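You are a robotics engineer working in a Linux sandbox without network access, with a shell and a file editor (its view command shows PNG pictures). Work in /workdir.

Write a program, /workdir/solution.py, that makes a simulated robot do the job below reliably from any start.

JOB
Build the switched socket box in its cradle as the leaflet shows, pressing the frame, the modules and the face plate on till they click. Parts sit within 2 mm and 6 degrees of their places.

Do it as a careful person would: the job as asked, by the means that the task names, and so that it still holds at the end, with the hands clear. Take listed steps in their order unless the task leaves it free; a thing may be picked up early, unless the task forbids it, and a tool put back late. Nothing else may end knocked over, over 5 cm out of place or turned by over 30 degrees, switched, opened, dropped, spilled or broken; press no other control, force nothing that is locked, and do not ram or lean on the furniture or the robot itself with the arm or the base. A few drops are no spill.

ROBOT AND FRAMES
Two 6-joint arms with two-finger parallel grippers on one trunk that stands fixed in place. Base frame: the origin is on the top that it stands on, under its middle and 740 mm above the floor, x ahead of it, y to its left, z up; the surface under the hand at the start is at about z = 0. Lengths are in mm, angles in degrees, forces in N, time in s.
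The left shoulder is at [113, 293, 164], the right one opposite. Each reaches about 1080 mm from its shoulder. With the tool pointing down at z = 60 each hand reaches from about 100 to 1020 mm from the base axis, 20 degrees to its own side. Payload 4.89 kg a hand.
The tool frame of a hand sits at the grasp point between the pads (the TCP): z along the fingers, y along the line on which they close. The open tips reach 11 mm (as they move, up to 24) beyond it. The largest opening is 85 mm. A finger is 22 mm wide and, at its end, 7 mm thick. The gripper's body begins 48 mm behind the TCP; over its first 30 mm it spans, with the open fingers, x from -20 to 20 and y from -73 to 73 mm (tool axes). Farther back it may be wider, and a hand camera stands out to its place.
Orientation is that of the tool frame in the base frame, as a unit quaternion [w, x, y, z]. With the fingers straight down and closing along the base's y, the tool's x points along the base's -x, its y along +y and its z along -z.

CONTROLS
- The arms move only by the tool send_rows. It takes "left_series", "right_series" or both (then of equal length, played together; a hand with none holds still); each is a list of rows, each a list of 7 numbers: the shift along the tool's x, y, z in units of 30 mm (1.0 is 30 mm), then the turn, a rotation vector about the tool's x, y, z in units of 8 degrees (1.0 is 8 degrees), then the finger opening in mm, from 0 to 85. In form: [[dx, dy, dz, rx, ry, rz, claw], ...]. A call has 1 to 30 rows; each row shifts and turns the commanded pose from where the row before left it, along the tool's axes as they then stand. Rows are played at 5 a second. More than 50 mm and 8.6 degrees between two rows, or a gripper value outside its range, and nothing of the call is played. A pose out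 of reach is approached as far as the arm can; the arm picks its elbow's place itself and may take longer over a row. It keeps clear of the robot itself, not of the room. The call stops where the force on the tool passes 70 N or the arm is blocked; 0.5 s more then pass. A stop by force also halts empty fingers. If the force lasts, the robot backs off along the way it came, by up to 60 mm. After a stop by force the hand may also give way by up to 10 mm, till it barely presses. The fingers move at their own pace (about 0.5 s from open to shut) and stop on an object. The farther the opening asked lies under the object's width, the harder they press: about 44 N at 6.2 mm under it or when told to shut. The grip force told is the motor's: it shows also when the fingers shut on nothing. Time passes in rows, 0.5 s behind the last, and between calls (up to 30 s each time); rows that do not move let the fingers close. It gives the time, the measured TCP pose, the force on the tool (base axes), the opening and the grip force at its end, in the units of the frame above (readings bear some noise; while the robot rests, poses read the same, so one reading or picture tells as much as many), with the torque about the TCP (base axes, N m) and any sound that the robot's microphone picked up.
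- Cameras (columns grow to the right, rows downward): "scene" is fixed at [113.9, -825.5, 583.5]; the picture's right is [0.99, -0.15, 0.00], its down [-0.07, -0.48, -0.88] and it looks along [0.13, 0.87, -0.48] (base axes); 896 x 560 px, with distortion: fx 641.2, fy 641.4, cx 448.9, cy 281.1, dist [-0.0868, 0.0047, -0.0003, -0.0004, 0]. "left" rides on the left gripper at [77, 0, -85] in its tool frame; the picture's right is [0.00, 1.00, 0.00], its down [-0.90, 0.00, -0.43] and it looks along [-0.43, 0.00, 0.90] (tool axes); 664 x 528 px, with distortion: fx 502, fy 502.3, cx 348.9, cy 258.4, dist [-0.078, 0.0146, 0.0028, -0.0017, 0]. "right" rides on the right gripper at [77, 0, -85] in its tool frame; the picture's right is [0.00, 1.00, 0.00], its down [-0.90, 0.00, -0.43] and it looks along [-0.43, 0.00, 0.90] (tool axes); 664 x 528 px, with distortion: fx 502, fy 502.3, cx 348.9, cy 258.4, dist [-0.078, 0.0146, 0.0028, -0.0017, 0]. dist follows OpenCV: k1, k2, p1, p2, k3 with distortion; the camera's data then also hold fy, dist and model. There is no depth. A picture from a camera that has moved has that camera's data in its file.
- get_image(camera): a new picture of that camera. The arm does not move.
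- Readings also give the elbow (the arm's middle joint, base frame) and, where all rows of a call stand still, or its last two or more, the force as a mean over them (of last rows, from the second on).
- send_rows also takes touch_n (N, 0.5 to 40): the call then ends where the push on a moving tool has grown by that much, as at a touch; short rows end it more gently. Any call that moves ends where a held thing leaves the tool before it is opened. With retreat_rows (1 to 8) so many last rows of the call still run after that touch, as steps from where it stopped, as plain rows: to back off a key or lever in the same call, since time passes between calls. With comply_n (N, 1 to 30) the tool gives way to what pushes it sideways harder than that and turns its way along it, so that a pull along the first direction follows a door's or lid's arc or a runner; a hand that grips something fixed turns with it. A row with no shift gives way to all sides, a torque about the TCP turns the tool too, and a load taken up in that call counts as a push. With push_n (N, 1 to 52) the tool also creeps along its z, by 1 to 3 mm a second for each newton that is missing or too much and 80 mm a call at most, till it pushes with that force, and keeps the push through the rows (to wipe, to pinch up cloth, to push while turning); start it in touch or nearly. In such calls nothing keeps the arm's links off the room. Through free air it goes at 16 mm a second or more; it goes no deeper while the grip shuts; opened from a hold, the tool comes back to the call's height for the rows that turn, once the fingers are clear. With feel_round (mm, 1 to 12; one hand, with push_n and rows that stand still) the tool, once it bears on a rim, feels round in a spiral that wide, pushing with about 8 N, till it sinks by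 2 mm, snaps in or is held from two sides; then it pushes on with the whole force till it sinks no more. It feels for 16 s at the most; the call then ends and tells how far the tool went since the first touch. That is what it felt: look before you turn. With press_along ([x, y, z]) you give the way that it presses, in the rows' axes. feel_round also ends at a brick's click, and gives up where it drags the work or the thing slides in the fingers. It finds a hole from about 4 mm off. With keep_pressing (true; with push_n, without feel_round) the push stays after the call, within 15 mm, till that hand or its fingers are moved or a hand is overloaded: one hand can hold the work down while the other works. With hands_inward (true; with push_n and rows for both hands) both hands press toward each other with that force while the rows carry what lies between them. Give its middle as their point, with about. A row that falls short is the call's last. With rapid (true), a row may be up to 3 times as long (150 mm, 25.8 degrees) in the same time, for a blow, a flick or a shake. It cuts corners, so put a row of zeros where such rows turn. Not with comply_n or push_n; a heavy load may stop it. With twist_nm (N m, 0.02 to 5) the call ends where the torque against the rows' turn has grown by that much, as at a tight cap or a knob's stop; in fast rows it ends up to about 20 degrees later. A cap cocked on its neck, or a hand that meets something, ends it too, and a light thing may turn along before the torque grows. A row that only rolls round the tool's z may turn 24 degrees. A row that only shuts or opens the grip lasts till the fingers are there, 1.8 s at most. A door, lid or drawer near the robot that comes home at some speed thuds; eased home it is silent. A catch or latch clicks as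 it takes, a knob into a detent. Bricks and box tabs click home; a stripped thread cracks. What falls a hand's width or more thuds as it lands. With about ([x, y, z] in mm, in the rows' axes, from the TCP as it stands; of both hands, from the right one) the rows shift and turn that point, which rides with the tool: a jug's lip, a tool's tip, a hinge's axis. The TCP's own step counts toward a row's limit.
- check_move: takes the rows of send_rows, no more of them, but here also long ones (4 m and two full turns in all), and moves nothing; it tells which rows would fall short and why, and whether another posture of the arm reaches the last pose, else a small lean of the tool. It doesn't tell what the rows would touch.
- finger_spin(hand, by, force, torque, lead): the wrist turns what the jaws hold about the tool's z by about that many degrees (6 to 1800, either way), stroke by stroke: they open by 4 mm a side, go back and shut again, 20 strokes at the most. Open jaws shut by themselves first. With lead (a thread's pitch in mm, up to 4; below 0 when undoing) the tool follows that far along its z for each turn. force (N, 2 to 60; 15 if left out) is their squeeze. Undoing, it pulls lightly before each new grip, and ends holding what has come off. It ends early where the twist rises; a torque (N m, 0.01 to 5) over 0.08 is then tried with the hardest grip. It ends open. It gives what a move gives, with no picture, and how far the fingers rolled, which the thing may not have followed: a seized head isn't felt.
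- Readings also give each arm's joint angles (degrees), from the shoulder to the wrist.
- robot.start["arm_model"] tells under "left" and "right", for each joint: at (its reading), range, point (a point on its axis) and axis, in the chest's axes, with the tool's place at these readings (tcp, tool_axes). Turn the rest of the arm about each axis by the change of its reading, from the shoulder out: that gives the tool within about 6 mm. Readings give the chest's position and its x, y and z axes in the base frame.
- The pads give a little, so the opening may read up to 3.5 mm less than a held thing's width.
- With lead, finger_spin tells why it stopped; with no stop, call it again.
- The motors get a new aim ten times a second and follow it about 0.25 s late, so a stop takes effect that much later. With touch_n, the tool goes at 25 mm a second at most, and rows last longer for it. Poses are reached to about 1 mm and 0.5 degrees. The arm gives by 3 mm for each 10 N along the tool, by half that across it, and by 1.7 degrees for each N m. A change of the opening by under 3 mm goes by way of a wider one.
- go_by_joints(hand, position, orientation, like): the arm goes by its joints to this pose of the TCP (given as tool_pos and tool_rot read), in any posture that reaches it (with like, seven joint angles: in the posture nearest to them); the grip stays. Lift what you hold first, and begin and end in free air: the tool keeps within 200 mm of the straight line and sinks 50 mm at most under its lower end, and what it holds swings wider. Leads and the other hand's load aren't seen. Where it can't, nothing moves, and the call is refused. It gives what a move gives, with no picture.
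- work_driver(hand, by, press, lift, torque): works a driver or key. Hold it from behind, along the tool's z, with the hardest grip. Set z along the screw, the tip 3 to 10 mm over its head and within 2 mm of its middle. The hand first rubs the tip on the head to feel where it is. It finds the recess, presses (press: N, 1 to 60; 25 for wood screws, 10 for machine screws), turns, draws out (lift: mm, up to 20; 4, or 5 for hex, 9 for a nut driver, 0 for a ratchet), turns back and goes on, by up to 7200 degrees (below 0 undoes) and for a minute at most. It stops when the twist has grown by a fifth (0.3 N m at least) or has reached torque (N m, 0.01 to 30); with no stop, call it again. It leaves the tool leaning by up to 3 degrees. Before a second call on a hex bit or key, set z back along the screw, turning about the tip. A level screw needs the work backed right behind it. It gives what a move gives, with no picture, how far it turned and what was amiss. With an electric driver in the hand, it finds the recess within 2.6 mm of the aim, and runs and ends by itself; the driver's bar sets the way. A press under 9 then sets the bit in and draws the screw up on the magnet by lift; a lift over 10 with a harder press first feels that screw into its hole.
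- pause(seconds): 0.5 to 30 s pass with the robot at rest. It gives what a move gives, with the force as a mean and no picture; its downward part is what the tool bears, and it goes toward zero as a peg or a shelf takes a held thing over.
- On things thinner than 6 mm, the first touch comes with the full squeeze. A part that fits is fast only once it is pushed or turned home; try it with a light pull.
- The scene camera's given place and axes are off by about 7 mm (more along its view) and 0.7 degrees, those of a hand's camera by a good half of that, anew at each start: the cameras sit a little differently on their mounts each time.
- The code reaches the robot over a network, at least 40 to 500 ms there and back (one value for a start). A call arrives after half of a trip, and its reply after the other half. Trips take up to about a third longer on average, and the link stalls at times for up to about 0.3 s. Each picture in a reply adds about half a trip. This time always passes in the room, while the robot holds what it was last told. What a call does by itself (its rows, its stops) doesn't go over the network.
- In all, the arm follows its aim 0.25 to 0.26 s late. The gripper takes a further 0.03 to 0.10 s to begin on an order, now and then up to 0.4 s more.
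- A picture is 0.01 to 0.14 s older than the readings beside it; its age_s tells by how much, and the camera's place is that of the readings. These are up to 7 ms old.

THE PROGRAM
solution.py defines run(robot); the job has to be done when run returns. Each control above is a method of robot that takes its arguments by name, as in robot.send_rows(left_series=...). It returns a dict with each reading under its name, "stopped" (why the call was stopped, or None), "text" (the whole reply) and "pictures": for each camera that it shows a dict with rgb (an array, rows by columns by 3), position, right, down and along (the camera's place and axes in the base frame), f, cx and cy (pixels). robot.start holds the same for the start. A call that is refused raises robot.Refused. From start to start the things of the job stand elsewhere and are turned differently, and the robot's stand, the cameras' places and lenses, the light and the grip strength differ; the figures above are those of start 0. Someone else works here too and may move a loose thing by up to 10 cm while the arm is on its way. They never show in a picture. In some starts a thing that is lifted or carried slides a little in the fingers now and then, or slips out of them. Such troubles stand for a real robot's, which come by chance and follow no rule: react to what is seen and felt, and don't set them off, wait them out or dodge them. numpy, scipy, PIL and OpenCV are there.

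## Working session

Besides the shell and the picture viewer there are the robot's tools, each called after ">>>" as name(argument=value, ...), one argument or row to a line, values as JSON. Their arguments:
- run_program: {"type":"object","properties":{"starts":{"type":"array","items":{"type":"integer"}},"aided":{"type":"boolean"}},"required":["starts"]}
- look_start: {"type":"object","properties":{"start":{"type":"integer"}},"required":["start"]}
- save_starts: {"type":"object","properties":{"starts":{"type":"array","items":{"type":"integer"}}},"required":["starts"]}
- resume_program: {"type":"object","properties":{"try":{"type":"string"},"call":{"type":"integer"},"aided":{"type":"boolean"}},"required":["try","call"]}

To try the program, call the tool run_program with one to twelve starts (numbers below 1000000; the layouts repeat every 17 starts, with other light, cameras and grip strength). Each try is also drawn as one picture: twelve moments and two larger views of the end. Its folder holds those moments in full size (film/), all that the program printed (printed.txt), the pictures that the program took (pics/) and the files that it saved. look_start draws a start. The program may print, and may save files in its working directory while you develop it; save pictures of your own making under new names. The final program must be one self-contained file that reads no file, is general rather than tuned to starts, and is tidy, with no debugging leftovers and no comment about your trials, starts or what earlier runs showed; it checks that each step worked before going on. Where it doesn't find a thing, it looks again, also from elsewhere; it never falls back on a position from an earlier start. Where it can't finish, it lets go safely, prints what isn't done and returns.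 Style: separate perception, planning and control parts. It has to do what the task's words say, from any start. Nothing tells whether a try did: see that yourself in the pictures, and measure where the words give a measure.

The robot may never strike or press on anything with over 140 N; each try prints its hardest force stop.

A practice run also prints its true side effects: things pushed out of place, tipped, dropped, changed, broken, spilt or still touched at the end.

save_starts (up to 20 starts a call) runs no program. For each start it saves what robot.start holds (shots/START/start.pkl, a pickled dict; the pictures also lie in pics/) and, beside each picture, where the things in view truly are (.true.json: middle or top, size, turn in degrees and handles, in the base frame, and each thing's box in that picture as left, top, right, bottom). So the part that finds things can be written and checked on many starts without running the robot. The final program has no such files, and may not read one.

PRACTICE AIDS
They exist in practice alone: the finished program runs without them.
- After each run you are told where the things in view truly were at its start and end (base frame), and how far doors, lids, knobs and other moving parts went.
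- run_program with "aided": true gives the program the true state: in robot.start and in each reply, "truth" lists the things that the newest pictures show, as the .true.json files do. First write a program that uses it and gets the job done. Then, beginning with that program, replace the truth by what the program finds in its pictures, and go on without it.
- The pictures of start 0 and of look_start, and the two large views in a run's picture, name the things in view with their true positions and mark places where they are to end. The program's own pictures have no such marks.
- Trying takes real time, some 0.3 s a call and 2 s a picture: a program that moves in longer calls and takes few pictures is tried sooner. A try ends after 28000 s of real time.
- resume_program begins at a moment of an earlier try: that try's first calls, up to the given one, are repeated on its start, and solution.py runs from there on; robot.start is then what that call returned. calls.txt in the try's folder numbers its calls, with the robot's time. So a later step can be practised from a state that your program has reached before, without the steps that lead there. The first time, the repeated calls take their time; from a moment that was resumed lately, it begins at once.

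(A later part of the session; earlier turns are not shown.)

```bash
cd /workdir; cat runs/026_start1013/printed.txt | head -60; ls runs/026_start1013
```

```text
Setback: the cord entry has come out of its place.
The socket box is built.
calls.txt
film
film.png
log.txt
pics
printed.txt
settle.txt
solution.py
views.pkl
```

```bash
cd /workdir; cat dev/debug.py | head -120; grep -n -i "state\|setback\|snap\|click" runs/026_start1013/log.txt | cut -c1-220 | head -60
```

```text
# ---- development logging
import pickle, time, traceback, copy
_S = dict(clock=0.0, calls=0, depth=0, truth=[], views=[], t0=time.time(), fits=[], meas=[])
_NAME = {'green terminal block': TERMINAL, 'black cord entry': ENTRY, 'grey mounting frame': FRAME, 'red switch module': SWITCH, 'outlet module': OUTLET, 'face plate': PLATE}
def _log(*a):
    np.set_printoptions(precision=1, suppress=True, linewidth=200)
    with open('log.txt', 'a') as f: print('%4d %5.0f' % (_S['calls'], _S['clock']), ' ' * _S['depth'], *a, file=f)
def _fmt(x):
    if isinstance(x, Sighting): return '<%s %s t%.0f c%.2f e%.2f s%.1f%s>' % (x.kind.name, x.middle.round(), x.tilt, x.colours, x.edges, x.share, ' I' * x.inspected)
    if isinstance(x, Kind): return x.name
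    if isinstance(x, Grasp): return 'G(w%.0f g%.0f a%.0f %s%s)' % (x.width, x.gape, x.aside, x.pose[:3, 3].round(), '' if x.rest is None else ' rest%s' % x.rest[2, :3].round())
    if isinstance(x, View): return 'V%d' % x.number
    if isinstance(x, np.ndarray) and x.shape == (4, 4): return 'P%s z%s h%.1f' % (x[:3, 3].round(1), x[:3, 2].round(1), heading(x[:3, 0]))
    if isinstance(x, (list, tuple)): return '[' + ' '.join(map(_fmt, x[:7])) + ']'
    if isinstance(x, (float, np.floating)): return '%.1f' % x
    return str(x)[:60] if not callable(x) else ''
def _true(kind, middle):
    ts = [t for t in _S['truth'] if t['name'] in _NAME]
    if not ts: return ''
    t = min(ts, key=lambda t: np.linalg.norm(middle - t['centre']))
    return 'TRUE %s err%s yaw%.0f tilt%.0f' % ('' if _NAME[t['name']] is kind else t['name'] + '!!', (middle - t['centre']).round(1), t['yaw'], t['tilt'])
class _Robot:
    def __init__(self, robot): self.r, self.start, self.Refused = robot, robot.start, robot.Refused
    def __getattr__(self, name):
        def call(**k):
            _S['calls'] += 1
            o = getattr(self.r, name)(**k)
            _S['clock'] = o.get('clock', _S['clock'])
            if name == 'get_image' and 'truth' in o: _S['truth'] = o['truth']
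            heard = [l for l in o['text'].splitlines() if l.startswith('heard')]
            if name == 'send_rows' and (o['stopped'] or heard):
                side = 'left' if 'left_series' in k else 'right'
                _log('   !', str(o['stopped'])[:90], heard, o[side + '_tool_pos'], o[side + '_contact_force'], o[side + '_opening'])
            if name == 'check_move' and 'fall short' in o['text']: _log('   check:', o['text'][:200].replace('\n', ' '))
            return o
        return call
def _wrap(cls, name, after=None, quiet=False):
    f = getattr(cls, name)
    def g(self, *a, **k):
        if not quiet: _log(name, *map(_fmt, a))
        _S['depth'] += 1; _S['fits'].clear(); _S['meas'].clear()
        try: r = f(self, *a, **k)
        finally: _S['depth'] -= 1
        if after: after(self, r, *a)
        return r
    setattr(cls, name, g)
_look = Arm.look
def _look2(self):
    v = _look(self); v.number = _S['calls']; b = _S['job'].bench; h = _S['job'].hands.hold
    with open('views.pkl', 'ab') as f:
        pickle.dump(dict(n=v.number, side=self.side, tool=self.tool, mount=self.mount, opening=self.opening, truth=_S['truth'], focal=v.focal, centre=v.centre, dist=v.distortion,
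                         shell=b.shell, board=b.board, leaflet=b.leaflet, done=set(b.done), loose=[(p.kind.name, p.pose, p.colours, p.edges, p.share, p.distance, p.inspected) for p in b.loose],
                         hold=h and (h.kind.name, h.pose, h.width, h.seen)), f)
    return v
Arm.look = _look2
_fit, _meas = fit_edges, measure
def fit_edges(*a):
    r = _fit(*a); _S['fits'].append(r[1]); return r
def measure(*a):
    r = _meas(*a); _S['meas'].append(r); return r
def _hold_after(b, r, view, hold):
    placed = view.tool @ hold.pose; was = _S.get('hold'); _S['hold'] = hold.pose
    _log('  hold', _fmt(view), 'q%.2f/%.2f' % (_S['fits'][0], max(_S['fits'][1:])), 'in tool', apply(hold.pose, hold.kind.shape.middle), 'pitch%.1f' % np.degrees(np.arcsin(hold.pose[0, 2])),
         'h%.1f' % heading(placed[:3, 0]), _true(hold.kind, apply(placed, hold.kind.shape.middle)))
_wrap(Bench, 'track_hold', _hold_after, True)
_wrap(Bench, 'track_shell', lambda b, r, view, *a: _log('  shell', _fmt(view), 'q' + '/'.join('%.2f' % q for q in _S['fits']), _fmt(b.shell)), True)
_wrap(Bench, 'track_part', lambda b, r, view, part: _log('  part', _fmt(view), r, _fmt(_S['meas'][-1:]), 'h%.1f' % heading(part.pose[:3, 0]), _true(part.kind, part.middle)), True)
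_wrap(Bench, 'state_of', lambda b, r, views, step: _log('  state', step, _fmt(views), ['SEATED', 'ENTERED', 'ASTRAY'][r[0]], *[_fmt(s) for s in _S['meas'][:1] + [max(_S['meas'], key=lambda s: s.merit)]], untwist(inverse(b.seat(step)) @ r[1].pose), _true(r[1].kind, r[1].middle)), True)
_wrap(Bench, 'examine', lambda b, r, views, part: _log('  examined', _fmt(views), *[_fmt(p) + 'h%.1f ' % heading(p.pose[:3, 0]) + _true(p.kind, p.middle) for p in b.loose if np.linalg.norm(p.middle - part.middle) < 40]), True)
_wrap(Job, 'get_bearings', lambda j, r: (_log('  leaflet', _fmt(j.bench.leaflet), 'board', _fmt(j.bench.board)), [_log('   ', _fmt(p)) for p in j.bench.loose]))
_wrap(Job, 'calibrate', lambda j, r, c: _log('  cal', _fmt(r), _fmt(j.bench.shell), _fmt(j.hands.arm.mount), np.round(np.array(_S['fits'][-12:]) * 100)))
for _n in ('fetch', 'inspect', 'change_over', 'secure', 'check_inner_parts'): _wrap(Job, _n)
_wrap(Job, 'seek', lambda j, r, *a: _log('  sought', _fmt(r)), True)
_wrap(Hands, 'pick', lambda h, r, *a: _log('  picked', r, h.arm.side, h.arm.opening))
_wrap(Hands, 'insert', lambda h, r, *a: _log('  inserted', r))
_wrap(Hands, 'press', lambda h, r, *a: _log('  pressed', r))
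_wrap(Hands, 'line_up', lambda h, r, step, height: _log('  lined', untwist(inverse(h.bench.seat(step)) @ h.arm.tool @ h.hold.pose)), True)
_wrap(Hands, 'let_go')
_wrap(Arm, 'feel_for_opening')
_wrap(Arm, 'go_back')
_wrap(Hands, 'lay_down')
_wrap(Hands, 'slide', lambda h, r, part, path: _log('  slid', r, len(path), apply(inverse(h.bench.shell), part.middle), 'h%.0f' % heading(part.pose[:3, 0])))
_wrap(Hands, 'withdraw')
_wrap(Hands, 'travel', lambda h, r, goal, *a: r or _log('  no way', _fmt(goal)), True)
_settle, _go = Arm.settle, Arm.go
def _settle2(self, goal, *a, **k):
    _S['trail'] = [untwist(inverse(goal) @ self.tool)]
    r = _settle(self, goal, *a, **k)
    with open('settle.txt', 'a') as f: print(_S['calls'], a, ' | '.join(' '.join('%.2f' % x for x in v) for v in _S.pop('trail')), file=f)
    return r
def _go2(self, goal, **k):
    r = _go(self, goal, **k); _S.get('trail', []).append(untwist(inverse(goal) @ self.tool)); return r
Arm.settle, Arm.go = _settle2, _go2
_init, _proceed, _run = Job.__init__, Job.proceed, run
def _init2(self, robot): _init(self, robot); _S['job'] = self
def _proceed2(self):
    try: _proceed(self)
    except Exception as e:
        _log('SETBACK', repr(e)[:200]); raise
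Job.__init__, Job.proceed = _init2, _proceed2
def run(robot):
    try: _run(_Robot(robot))
    except Exception:
        _log(traceback.format_exc()); print(traceback.format_exc()[-700:])
    _log('END cpu %.0f real %.0f' % (time.process_time(), time.time() - _S['t0']))
60: 118   195     state 0 [V115 V118] SEATED <terminal block [187. -25.  20.] t1 c0.51 e0.70 s1.0> <terminal block [187. -25.  20.] t1 c0.51 e0.71 s1.0> [ 0.1  0.1  0.  -0.5 -0.5 -0.3] TRUE  err[-0.3 -0.5 -0.1] yaw90 til
79: 150   242     state 1 [V147 V150] SEATED <cord entry [156.   2.  30.] t2 c0.19 e0.68 s0.9> <cord entry [156.   2.  30.] t2 c0.19 e0.69 s0.9> [ 0.4  0.  -0.3  1.6 -0.1 -0. ] TRUE  err[ 0.4 -0.  -0.3] yaw90 tilt0
124: 214   327     state 2 [V211 V214] SEATED <cord entry [155. -53.  30.] t2 c0.42 e0.71 s0.9> <cord entry [155. -53.  30.] t2 c0.41 e0.72 s0.9> [-0.2 -0.  -0.1  1.8  0.3  0.5] TRUE  err[ 0.4  0.2 -0.1] yaw90 tilt0
127: 220   334     state 0 [V217 V220] SEATED <terminal block [186. -25.  20.] t0 c0.43 e0.72 s1.0> <terminal block [186. -25.  20.] t1 c0.44 e0.73 s1.0> [-0.3  0.1 -0.1 -0.5  0.1 -0.3] TRUE  err[0. 0. 0.] yaw90 tilt0
128: 220   334     state 1 [V217 V220] SEATED <cord entry [155.   3.  30.] t1 c0.18 e0.71 s0.9> <cord entry [155.   3.  30.] t1 c0.18 e0.71 s0.9> [ 0.1  0.  -0.2  1.   0.1 -0.5] TRUE  err[ 0.3 -0.3 -0.2] yaw90 tilt0
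129: 220   334     state 2 [V217 V220] ASTRAY <cord entry [155. -53.  30.] t1 c0.05 e0.72 s0.9> <cord entry [155. -53.  30.] t1 c0.05 e0.72 s0.9> [-0.  -0.1 -0.1  0.8 -0.3  0.1] TRUE  err[ 0.3 -0.1 -0. ] yaw90 tilt0
130: 220   334  SETBACK Setback('the cord entry has come out of its place')
133: 226   342     state 2 [V223 V226] SEATED <cord entry [156. -53.  30.] t1 c0.10 e0.83 s0.9> <cord entry [156. -53.  30.] t1 c0.10 e0.83 s0.9> [-0.3 -0.3  0.   0.5  0.2  0.1] TRUE  err[0.6 0.2 0. ] yaw90 tilt0
136: 232   348     state 0 [V229 V232] SEATED <terminal block [186. -25.  20.] t2 c0.30 e0.59 s1.0> <terminal block [186. -25.  20.] t2 c0.30 e0.59 s1.0> [ 0.3 -0.3 -0.1 -1.7 -1.7  0.4] TRUE  err[ 0.3  0.1 -0. ] yaw90 ti
137: 232   348     state 1 [V229 V232] SEATED <cord entry [155.   3.  30.] t0 c0.54 e0.90 s1.0> <cord entry [155.   3.  30.] t0 c0.54 e0.90 s1.0> [ 0.5 -0.1  0.3 -0.5 -0.   0.5] TRUE  err[ 0.4 -0.4  0.3] yaw90 tilt0
138: 232   348     state 2 [V229 V232] SEATED <cord entry [155. -53.  30.] t1 c0.70 e0.86 s1.0> <cord entry [155. -53.  30.] t1 c0.71 e0.87 s1.0> [-0.  -0.3 -0.  -0.2 -0.5  0.8] TRUE  err[ 0.2  0.2 -0. ] yaw90 tilt0
152: 258   384      ! stopped in row 7 (right hand): the force on the tool changed by as much as was asked; the  ['heard: snap'] [184.3, -24.3, 62.4] [1.2, -0.9, 0.2] 53.2
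172: 291   429      ! stopped in row 9 (right hand): the force on the tool changed by as much as was asked; the  ['heard: snap'] [184.1, -11.4, 71.6] [-0.6, 0.5, 2.2] 40.0
189: 320   472      ! stopped in row 12 (right hand): the force on the tool changed by as much as was asked; the ['heard: snap'] [185.8, -37.3, 71.6] [0.5, -0.5, 1.4] 40.0
206: 349   517      ! stopped in row 9 (right hand): the force on the tool changed by as much as was asked; the  ['heard: snap'] [185.7, 10.7, 72.3] [0.4, -1.1, 1.3] 40.0
225: 377   571      ! stopped in row 9 (right hand): the force on the tool changed by as much as was asked; the  ['heard: snap'] [185.6, -63.7, 72.3] [-1.2, -1.1, 2.8] 39.9
241: 402   612      ! stopped in row 8 (right hand): the force on the tool changed by as much as was asked; the  ['heard: snap'] [184.4, -25.0, 64.2] [2.6, 0.5, -0.9] 60.2
```

```bash
cd /workdir; cat dev/src/25_bench.py; cat dev/src/15_parts.py
```

```text
# ======================================================================================
# Perception: what is known about the bench
# ======================================================================================

AS_SEEN = np.array([2.0, 2.0, 0.7, 0.7, 0.7, 3.0])
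AS_TAKEN = np.array([1.2, 1.2, 0.5, 0.4, 0.5, 0.7])
STILL_IN_FINGERS = np.array([0.15, 0.15, 0.1, 0.1, 0.2, 0.1])
SLID_IN_FINGERS = np.array([3.0, 0.7, 3.0, 0.7, 6.0, 0.7])
SLIDES = [(0.0, 0.0, 0.0), (0.0, 3.0, 0.0), (0.0, 6.0, 0.0), (3.0, 0.0, 0.0), (-3.0, 0.0, 0.0), (0.0, 1.5, 8.0), (0.0, 1.5, -8.0)]
SHELL_PLAY = np.array([1.5, 1.5, 0.2, 0.05, 0.05, 0.7])
BOARD_PUSHED = np.array([8.0, 8.0, 0.2, 0.05, 0.05, 3.0])
NEAR_SEAT = np.array([1.5, 1.5, 2.0, 3.0, 3.0, 3.0])
OVER_SEAT = np.array([2.0, 2.0, 3.5, 7.0, 7.0, 4.0])
CLEAR_EDGES = 0.45
SEATED, ENTERED, ASTRAY = range(3)
TRUNK = [((0.0, 0.0, 0.0), (0.0, 0.0, 45.0), 55.0),
         ((48.0, 0.0, 90.0), (-80.0, 0.0, 90.0), 36.0),
         ((0.0, 0.0, 50.0), (-200.0, 0.0, 1000.0), 30.0)]


@dataclass
class Hold:
    """A part in the fingers: its pose in the tool frame and its width between the pads."""
    kind: Kind
    pose: np.ndarray
    width: float
    seen: bool = False


def same_place(first, second):
    """Whether two sightings exclude each other. A small part that is clearly seen may lie within a big one."""
    small, big = sorted(part.kind.shape.half.max() for part in (first, second))
    if big > 2.5 * small and min(first.edges, second.edges) > CLEAR_EDGES:
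        return False
    return any(np.all(np.abs(apply(inverse(one.pose), other.middle) - one.kind.shape.middle) < one.kind.shape.half + 5.0)
               for one, other in ((first, second), (second, first)))


class Bench:
    """Where the fixed things stand, how far the steps are, where the loose parts lie, where some were lost and where none is."""

    def __init__(self, feet):
        self.shell = self.board_turn = self.leaflet = None
        self.located = False
        self.begun, self.done, self.fallen = set(), set(), set()
        self.loose, self.hints, self.dismissed = [], [], []
        columns = TRUNK + [((*foot[:2], 0.0), (*foot[:2], 200.0), 85.0) for foot in feet]
        self.robot = Shape([(np.vstack([disc(x, y, radius, (max(z - radius / 2, 0.0), z + radius / 2)) for x, y, z in ends]), UNKNOWN)
                            for *ends, radius in columns])

    @property
    def board(self):
        return None if self.board_turn is None else on_board(self.shell) @ self.board_turn

    @property
    def box(self):
        return box_shape(tuple(sorted(self.done)))

    def kinds_left(self):
        return list(dict.fromkeys(kind for step, (kind, _) in enumerate(LEAFLET_STEPS) if step not in self.done))

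    def seat(self, step):
        return self.shell @ LEAFLET_STEPS[step][1]

    def surroundings(self):
        things = [(BOARD, self.board), (self.robot, np.eye(4)), (LEAFLET, self.leaflet)]
        return [(shape, placed) for shape, placed in things if placed is not None]

    def scene(self):
        """Everything but the loose parts, as shapes with their poses."""
        return self.surroundings() + ([] if self.shell is None else [(self.box, self.shell)])

    def full_scene(self, but=None, edges=CLEAR_EDGES):
        """The scene together with those loose parts that were seen clearly enough."""
        return self.scene() + [(part.kind.shape, part.pose) for part in self.loose if part is not but and part.edges > edges]

    def on_table(self, spot):
        before_leaflet = self.leaflet is None or apply(inverse(self.leaflet), spot)[0] < 170.0
        return spot[0] > -70.0 and abs(spot[1]) < 650.0 and before_leaflet

    def forget(self, part):
        self.loose = [other for other in self.loose if not same_place(other, part)]

    def note(self, part):
        """Enters a loose part, in the place of whatever was thought to lie there."""
        part.failures = max(other.failures for other in self.loose + [part] if same_place(other, part))
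        self.forget(part)
        self.loose.append(part)

    def on_box(self, part):
        return bool(np.all(np.abs(apply(inverse(self.shell), part.middle)[:2]) < SHELL.shape.half[:2] + 8.0))

    def miss(self, kind, spot):
        """Notes that a part has gone missing about a spot, and whether its kind may thus lie in or on the box."""
        self.hints.append(spot)
        if np.linalg.norm((spot - self.shell[:3, 3])[:2]) < 130.0:
            self.fallen.update(MODULES if kind in MODULES else [kind])

    def likeliest(self, kind):
        """The most promising part to take up for a kind, which may be a module that lies in the way or is hard to tell."""
        def promise(part):
            return part.clarity + 0.2 * (part.tilt < 45.0) + (part.kind is kind) + 3.0 * self.on_box(part) - part.failures

        def alike(part):
            return kind in MODULES and part.kind in MODULES and (part.tilt > 45.0 or self.on_box(part))

        return max((part for part in self.loose if part.share > 0.4 and (part.kind is kind or alike(part))), key=promise, default=None)

    def plausible(self, part):
        """Whether a sighting is worth keeping: not unclear where a close look has shown no part, nor on the box without a cause."""
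        dismissed = part.edges < CLEAR_EDGES and any(np.linalg.norm(part.middle - spot) < 35.0 for spot in self.dismissed)
        return part.middle[2] < 80.0 and part.edges > 0.08 and not dismissed and (part.kind in self.fallen or not self.on_box(part))

    def take_in(self, view):
        """Brings the list of loose parts up to date with a view."""
        evidence = Evidence(view, self.scene())
        for part in self.loose:
            if view.inside(view.project(part.middle)):
                colours, share = agreement(evidence, part.kind.shape, part.pose)
                if share > 0.5 and colours < -0.1:
                    self.forget(part)
        for part in find_parts(view, self.scene(), self.kinds_left(), self.on_table):
            rivals = [other for other in self.loose if same_place(other, part) and other.kind in self.kinds_left()]
            if self.plausible(part) and all(part.clarity > other.clarity for other in rivals):
                self.note(part)

    def examine(self, views, part):
        """Replaces a sighting by what close views show at its place."""
        for view in views:
            self.take_in(view)
        self.forget(part)
        seen = scrutinise([Evidence(view, self.full_scene()) for view in views], part.middle, self.kinds_left())
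        if seen is not None and seen.edges > 0.4 and seen.colours > 0.1:
            self.note(replace(seen, inspected=True, failures=part.failures))
            return
        self.dismissed.append(part.middle)
        if part.edges > CLEAR_EDGES:
            self.miss(part.kind, part.middle)

    def track_part(self, view, part):
        """Corrects a loose part's pose by a view, unless it is hidden; tells whether it may still lie there."""
        evidence = Evidence(view, self.full_scene(part))
        if agreement(evidence, part.kind.shape, part.pose)[1] < 0.4:
            return True
        seen = measure([evidence], part.kind, part.pose, AS_SEEN)
        if seen.colours > 0.1 and seen.edges > 0.4:
            part.pose = seen.pose
        return part.pose is seen.pose

    def track_shell(self, view, others=()):
        """Follows the shell within its play in the cradle, or a small push of the board; tells whether it was seen."""
        scene = [*self.surroundings(), *others]
        placed, edges = fit_edges([view], self.box, self.shell, scene, on_board(self.shell), SHELL_PLAY)
        if edges < CLEAR_EDGES:
            rough = fit_colours([Evidence(view, scene)], self.box, on_board(self.shell), BOARD_PUSHED)
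            pushed = fit_edges([view], self.box, rough, scene, on_board(rough), SHELL_PLAY)
            placed, edges = max((placed, edges), pushed, key=lambda fit: fit[1])
        if edges > 0.33:
            self.shell = placed
        return edges > 0.33

    def track_hold(self, view, hold):
        """Follows how a part sits in the fingers: as it was taken or last seen, unless it has clearly slid."""
        shape, scene, expected = hold.kind.shape, self.scene(), view.tool @ hold.pose
        sigmas, reaches = (STILL_IN_FINGERS, (2.0, 1.5)) if hold.seen else (AS_TAKEN, (6.0, 4.0, 2.5, 1.5))
        placed, edges = fit_edges([view], shape, expected, scene, expected, sigmas, reaches, view.tool)
        pads = view.tool @ shift(z=tip_depth(hold.width) - 4.0)
        starts = [pads @ shift(x, 0.0, z) @ turn("y", pitch) @ inverse(pads) @ expected for x, z, pitch in SLIDES]
        slid, quality = max((fit_edges([view], shape, start, scene, expected, SLID_IN_FINGERS, (7.0, 3.0, 1.5), view.tool)
                             for start in starts), key=lambda fit: fit[1])
        if quality > edges + 0.12:
            placed, edges = slid, quality
        if edges > 0.3:
            hold.pose, hold.seen = inverse(view.tool) @ placed, True

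    def state_of(self, views, step):
        """Whether the views show a step's part in its seat, on its way into it, or not there; and the best sighting of it."""
        kind, seat = LEAFLET_STEPS[step][0], self.seat(step)
        scene = self.surroundings() + [(box_shape(tuple(sorted(self.done - {step}))), self.shell)]
        evidences = [Evidence(view, scene) for view in views]
        seen = measure(evidences, kind, seat, NEAR_SEAT)
        for share in (0.25, 0.6, 0.9):
            higher = measure(evidences, kind, shift(z=share * kind.lead_in) @ seat, OVER_SEAT)
            seen = higher if higher.merit > seen.merit + 0.05 else seen
        offset = untwist(inverse(seat @ shift(*kind.shape.middle)) @ seen.pose @ shift(*kind.shape.middle))
        sideways, tilt = np.hypot(*offset[:2]), np.hypot(*offset[3:5])
        if seen.colours < 0.1 or seen.edges < 0.4 or sideways > 3.0 or tilt > 15.0 or abs(offset[5]) > 7.0:
            return ASTRAY, seen
        return SEATED if np.linalg.norm(offset[:3]) < 1.9 and offset[2] < 1.2 and tilt < 4.5 else ENTERED, seen


# ======================================================================================
# The kit. Each thing's frame lies in the middle of its underside, with z up.
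# ======================================================================================

def shell_shape():
    """The back shell; its notched wall is at -y."""
    front = (-30.0, -27.6)
    half = [box((57.6, 60.0), 30.0, (0.0, 30.0)),
            slab([(36.0, 0.0), (60.0, 0.0), (60.0, 30.0), (37.5, 30.0), (36.0, 28.5)], front),
            box((20.0, 36.0), front, (0.0, 12.0)),
            box((46.6, 57.6), 12.0, (0.0, 30.0)),
            np.vstack([disc(51.0, 0.0, 2.7, (30.0, 33.0)), disc(51.0, 0.0, 1.0, (36.5,))]),
            box((18.2, 18.9), (-7.0, 11.0), (0.0, 5.3))]
    whole = [box(60.0, 30.0, (0.0, 3.1)), box(60.0, (27.6, 30.0), (0.0, 30.0)),
             slab([(-20.0, 0.0), (20.0, 0.0), (20.0, 28.5), (18.5, 30.0), (-18.5, 30.0), (-20.0, 28.5)], front),
             box(18.9, (-7.0, -6.3), (0.0, 5.3)), box(18.9, (10.3, 11.0), (0.0, 5.3))]
    return Shape(mirrored([(points, WHITE) for points in half], 0) + [(points, WHITE) for points in whole], 2.5)


def board_shape():
    """The work board with the cradle, the empty nests and the frame's stand, in the shell's frame."""
    cradle = [(box((40.0, 70.5), (30.8, 40.5), (0.0, 8.5)), BROWN), (box((60.8, 70.5), (15.0, 40.5), (0.0, 8.5)), BROWN)]
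    nests = [box((x - 14.5, x + 14.5), (-40.0, 6.0), (0.0, 5.0)) for x in (111.0, 158.0, 205.0, 252.0)]
    nests += [box((x - 16.5, x + 16.5), (-33.5, -14.5), (0.0, 5.0)) for x in (-186.0, -243.0)]
    stand = box((-241.0, -139.0), (49.0, 91.0), (0.0, 10.0))
    return Shape([(box(280.0, (-60.0, 150.0), (-BOARD_THICKNESS, 0.0)), WOOD)] + mirrored(mirrored(cradle, 0), 1)
                 + [(points, BROWN) for points in nests + [stand]], 8.0)


def terminal_shape():
    screws = [(disc(x, y, 2.15, (13.0, 15.05)), BRASS) for x in (-3.05, 3.05) for y in (-10.0, 0.0, 10.0)]
    holes = [(slab(circle(y, 6.5, 2.0), (-6.95, 6.95))[:, (1, 0, 2)], BRASS) for y in (-10.0, 0.0, 10.0)]
    return Shape([(bevelled(6.85, 16.85, (0.2, 15.0), 1.2), GREEN)] + screws + holes, 1.5)


def entry_shape():
    """Two flanges and a web between them, all tapered at the foot."""
    flange = np.vstack([box(8.8, (3.25, 4.2), (0.0, 0.1)), box(10.95, (1.85, 4.2), (2.1, 17.8))])
    web = np.vstack([box(5.6, 0.15, (0.0, 0.1)), box(7.6, 1.85, (2.1, 17.8))])
    return Shape(mirrored([(flange, DARK)], 1) + [(web, DARK)], 1.2)


def frame_shape():
    def rail(inner, outer, length):
        return np.vstack([box((inner, outer), length, (0.0, 5.6)), box((inner + 1.2, outer), length, (5.6, 6.8))])

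    ends = mirrored([(rail(42.5, 56.55, 26.5), GREY)], 0)
    sides = mirrored([(rail(17.4, 26.5, 56.55)[:, (1, 0, 2)], GREY)], 1)
    bars = [(np.vstack([box((x - 1.5, x + 1.5), 20.0, (0.0, 5.6)), box((x - 0.4, x + 0.4), 20.0, (6.7, 6.8))]), GREY)
            for x in (-22.0, 0.0, 22.0)]
    return Shape(ends + sides + bars, 2.5)


def module_shape(face):
    return Shape([(bevelled(10.6, 19.95, (17.9, 27.1), 1.2), WHITE), (box(8.5, 17.2, (0.2, 17.9)), DARK)] + face, 1.5)


def plate_shape():
    def rim(inner, outer, length):
        return [np.vstack([box((inner, outer), length, (13.0, 14.1)), box((inner, outer - 0.9), length - 0.9, (14.1, 15.0))]),
                box((outer - 2.55, outer), length, (0.0, 14.1))]

    ends = [(points, WHITE) for points in rim(44.5, 59.95, 30.0)]
    sides = [(points[:, (1, 0, 2)], WHITE) for points in rim(20.65, 30.0, 59.95)]
    return Shape(mirrored(ends, 0) + mirrored(sides, 1), 2.5)


@dataclass(eq=False)
class Kind:
    """A kind of part. It looks the same after a half turn about z and is fitted with the fingers closing along its y."""
    name: str
    shape: Shape
    grip_zone: np.ndarray = None    # the box on whose sides the pads bear
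    grip_depth: float = 0.0         # how far the finger tips go below the top of that box
    lead_in: float = 0.0            # the height over its seat at which the part meets the box
    entered: float = 0.0            # below this height over its seat it has found its way in
    press_opening: float = 0.0      # the opening at which the finger tips can press on it
    snaps: bool = False
    upright_bonus: float = 0.03

    @cached_property
    def rests(self):
        """The poses in which the part lies still on a level surface, with its middle over the origin."""
        hull, poses = ConvexHull(self.shape.corners), []
        for plane in hull.equations:
            corners = self.shape.corners[np.abs(self.shape.corners @ plane[:3] + plane[3]) < 0.2]
            lying = swing(plane[:3], -UP) if plane[2] < 0.999 else turn("x", 180.0)
            lying = shift(*-apply(lying, self.shape.middle)[:2], -plane[3]) @ lying
            steady = ConvexHull(apply(lying, corners)[:, :2]).equations[:, 2].max() < -0.28 * apply(lying, self.shape.middle)[2]
            if steady and not any(np.allclose(np.abs(other[2, :3]), np.abs(lying[2, :3]), atol=0.2)
                                  and abs(other[2, 2] - lying[2, 2]) < 0.5 for other in poses):
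                poses.append(lying)
        return sorted(poses, key=lambda lying: -lying[2, 2])

    @cached_property
    def ways_to_lie(self):
        """The rests, with those on a side both ways round."""
        return self.rests + [rest @ turn("z", 180.0) for rest in self.rests if abs(rest[2, 2]) < 0.99]


BOARD_THICKNESS = 9.0
LOW_FIXTURES = 21.0
BOARD = board_shape()
LEAFLET = Shape([(slab([(-2.0, 0.0), (193.0, 0.0), (160.0, 266.0), (150.0, 268.0), (-2.0, 3.0)], (-213.0, 213.0)), UNKNOWN)])
ROCKER = [(bevelled(7.9, 15.5, (26.0, 29.9), 1.2), RED)]
SLOTS = mirrored([(box(4.0, (5.3, 7.6), (26.0, 27.15)), DARK), (disc(0.0, 9.35, 2.8, (26.0, 27.15)), DARK)], 1)
MODULE_CAP = box(10.6, 20.0, (18.0, 27.0))

SHELL = Kind("back shell", shell_shape())
TERMINAL = Kind("terminal block", terminal_shape(), box(7.0, 17.0, (0.0, 15.0)), 8.5, 2.2, 1.1, upright_bonus=0.1)
ENTRY = Kind("cord entry", entry_shape(), box(11.0, 4.4, (0.0, 18.0)), 9.0, 18.0, 4.0, upright_bonus=0.05)
FRAME = Kind("frame", frame_shape(), box(56.5, 26.5, (0.0, 7.0)), 5.0, 6.5, 2.2, 39.0, True, upright_bonus=0.1)
SWITCH = Kind("switch", module_shape(ROCKER), MODULE_CAP, 6.8, 18.0, 13.5, 14.0, True)
OUTLET = Kind("outlet", module_shape(SLOTS), MODULE_CAP, 6.8, 18.0, 13.5, 22.0, True)
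PLATE = Kind("face plate", plate_shape(), box(60.0, 30.0, (0.0, 15.0)), 10.0, 8.0, 2.2, 44.0, True)
MODULES = (SWITCH, OUTLET)

# The leaflet's steps in their order: each part with its seat in the shell's frame.
LEAFLET_STEPS = [(TERMINAL, shift(0.0, 2.0, 3.3) @ turn("z", 90.0)),
                 (ENTRY, shift(-28.0, -28.8, 12.0)), (ENTRY, shift(28.0, -28.8, 12.0)),
                 (FRAME, shift(0.0, 0.0, 30.0)),
                 (SWITCH, shift(-11.0, 0.0, 19.0)), (SWITCH, shift(11.0, 0.0, 19.0)),
                 (OUTLET, shift(-33.0, 0.0, 19.0)), (OUTLET, shift(33.0, 0.0, 19.0)),
                 (PLATE, shift(0.0, 0.0, 30.0))]


def on_board(placed):
    """The pose made level and set on the board's top."""
    return shift(*placed[:2, 3], BOARD_THICKNESS) @ turn("z", heading(placed[:3, 0]))


@lru_cache(maxsize=None)
def box_shape(steps):
    """The shell with the parts of these steps in it."""
    parts = [(apply(seat, points), material) for kind, seat in (LEAFLET_STEPS[step] for step in steps)
             for points, material in kind.shape.solids]
    return Shape(SHELL.shape.solids + parts, 3.0)
```

```bash
cd /workdir/dev; cat ev2.py; cat two.sh; cat rv.py; python3 rv.py 026_start1013 217 220 223 226
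```

```text
# replays state_of of logged runs
from rv import *
import re
k,n=map(int,sys.argv[2].split('/')); cs=[]
for d in sorted(glob.glob('/workdir/runs/%s*'%sys.argv[1])):
    run=os.path.basename(d); seen=0
    for l in open(d+'/log.txt'):
        m=re.search(r' state (\d) \[(V.*?)\] (\w+)',l)
        if m and seen<5: cs.append((run,int(m.group(1)),[int(x[1:]) for x in m.group(2).split()],m.group(3))); seen+=1
last=None
for run,step,ns,res in cs[k::n]:
    if run!=last: R=loadrun(run); last=run
    b=bench_of(R[ns[-1]]); vs=[view(R[i]) for i in ns]; b.track_shell(vs[-1]); M=[]
    m0=measure
    def measure(*a): r=m0(*a); M.append(r); return r
    import lib; lib.measure=measure
    s=b.state_of(vs,step)[0]; lib.measure=measure=m0
    print(run,step,ns,res,['SEATED','ENTERED','ASTRAY'][s],'c%.2f e%.2f'%(M[0].colours,M[0].edges),untwist(inverse(b.seat(step))@M[0].pose)[:3].round(1),flush=True)
#!/bin/bash
python3 "$@" 0/2 > /tmp/o0 2>&1 & python3 "$@" 1/2 > /tmp/o1 2>&1; wait; cat /tmp/o0 /tmp/o1 | sort -k2
from lib import *
import lib
def loadrun(run):
    d=glob.glob('/workdir/runs/%s*'%run)[0]
    f=open(d+'/views.pkl','rb'); L=[]
    while 1:
        try: L.append(pickle.load(f))
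        except EOFError: break
    ps=sorted([p for p in glob.glob(d+'/pics/*.png') if not os.path.basename(p).startswith('000')], key=lambda p:int(os.path.basename(p).split('_')[0]))
    if len(ps)!=len(L): print('mismatch',len(ps),len(L))
    for x,p in zip(L,ps): x['file']=p
    return {x['n']:x for x in L}
def view(x):
    pic=dict(rgb=cv2.imread(x['file'])[...,::-1],f=x['focal'][0],fy=x['focal'][1],cx=x['centre'][0],cy=x['centre'][1],dist=x['dist'])
    return View(pic,x['tool'],x['mount'],x['opening'])
KIND={k.name:k for k in (TERMINAL,ENTRY,FRAME,SWITCH,OUTLET,PLATE)}
def bench_of(x):
    b=Bench([np.array([60.,420,164]),np.array([60.,-420,164])]); b.shell,b.leaflet,b.done=x['shell'],x['leaflet'],set(x['done']); b.board_turn=None if x['board'] is None else np.eye(4); b.located=True
    b.loose=[Sighting(KIND[l[0]],*l[1:]) for l in x['loose']]
    return b
if __name__=='__main__':
    R=loadrun(sys.argv[1]); ims=[]
    for n in sys.argv[2:]:
        im=cv2.imread(R[int(n)]['file'])[...,::-1].copy(); cv2.putText(im,n,(5,20),0,.7,(255,255,0),2); ims.append(im)
    sheet(ims,W=664*min(len(ims),3 if len(ims)>4 else 2))
```

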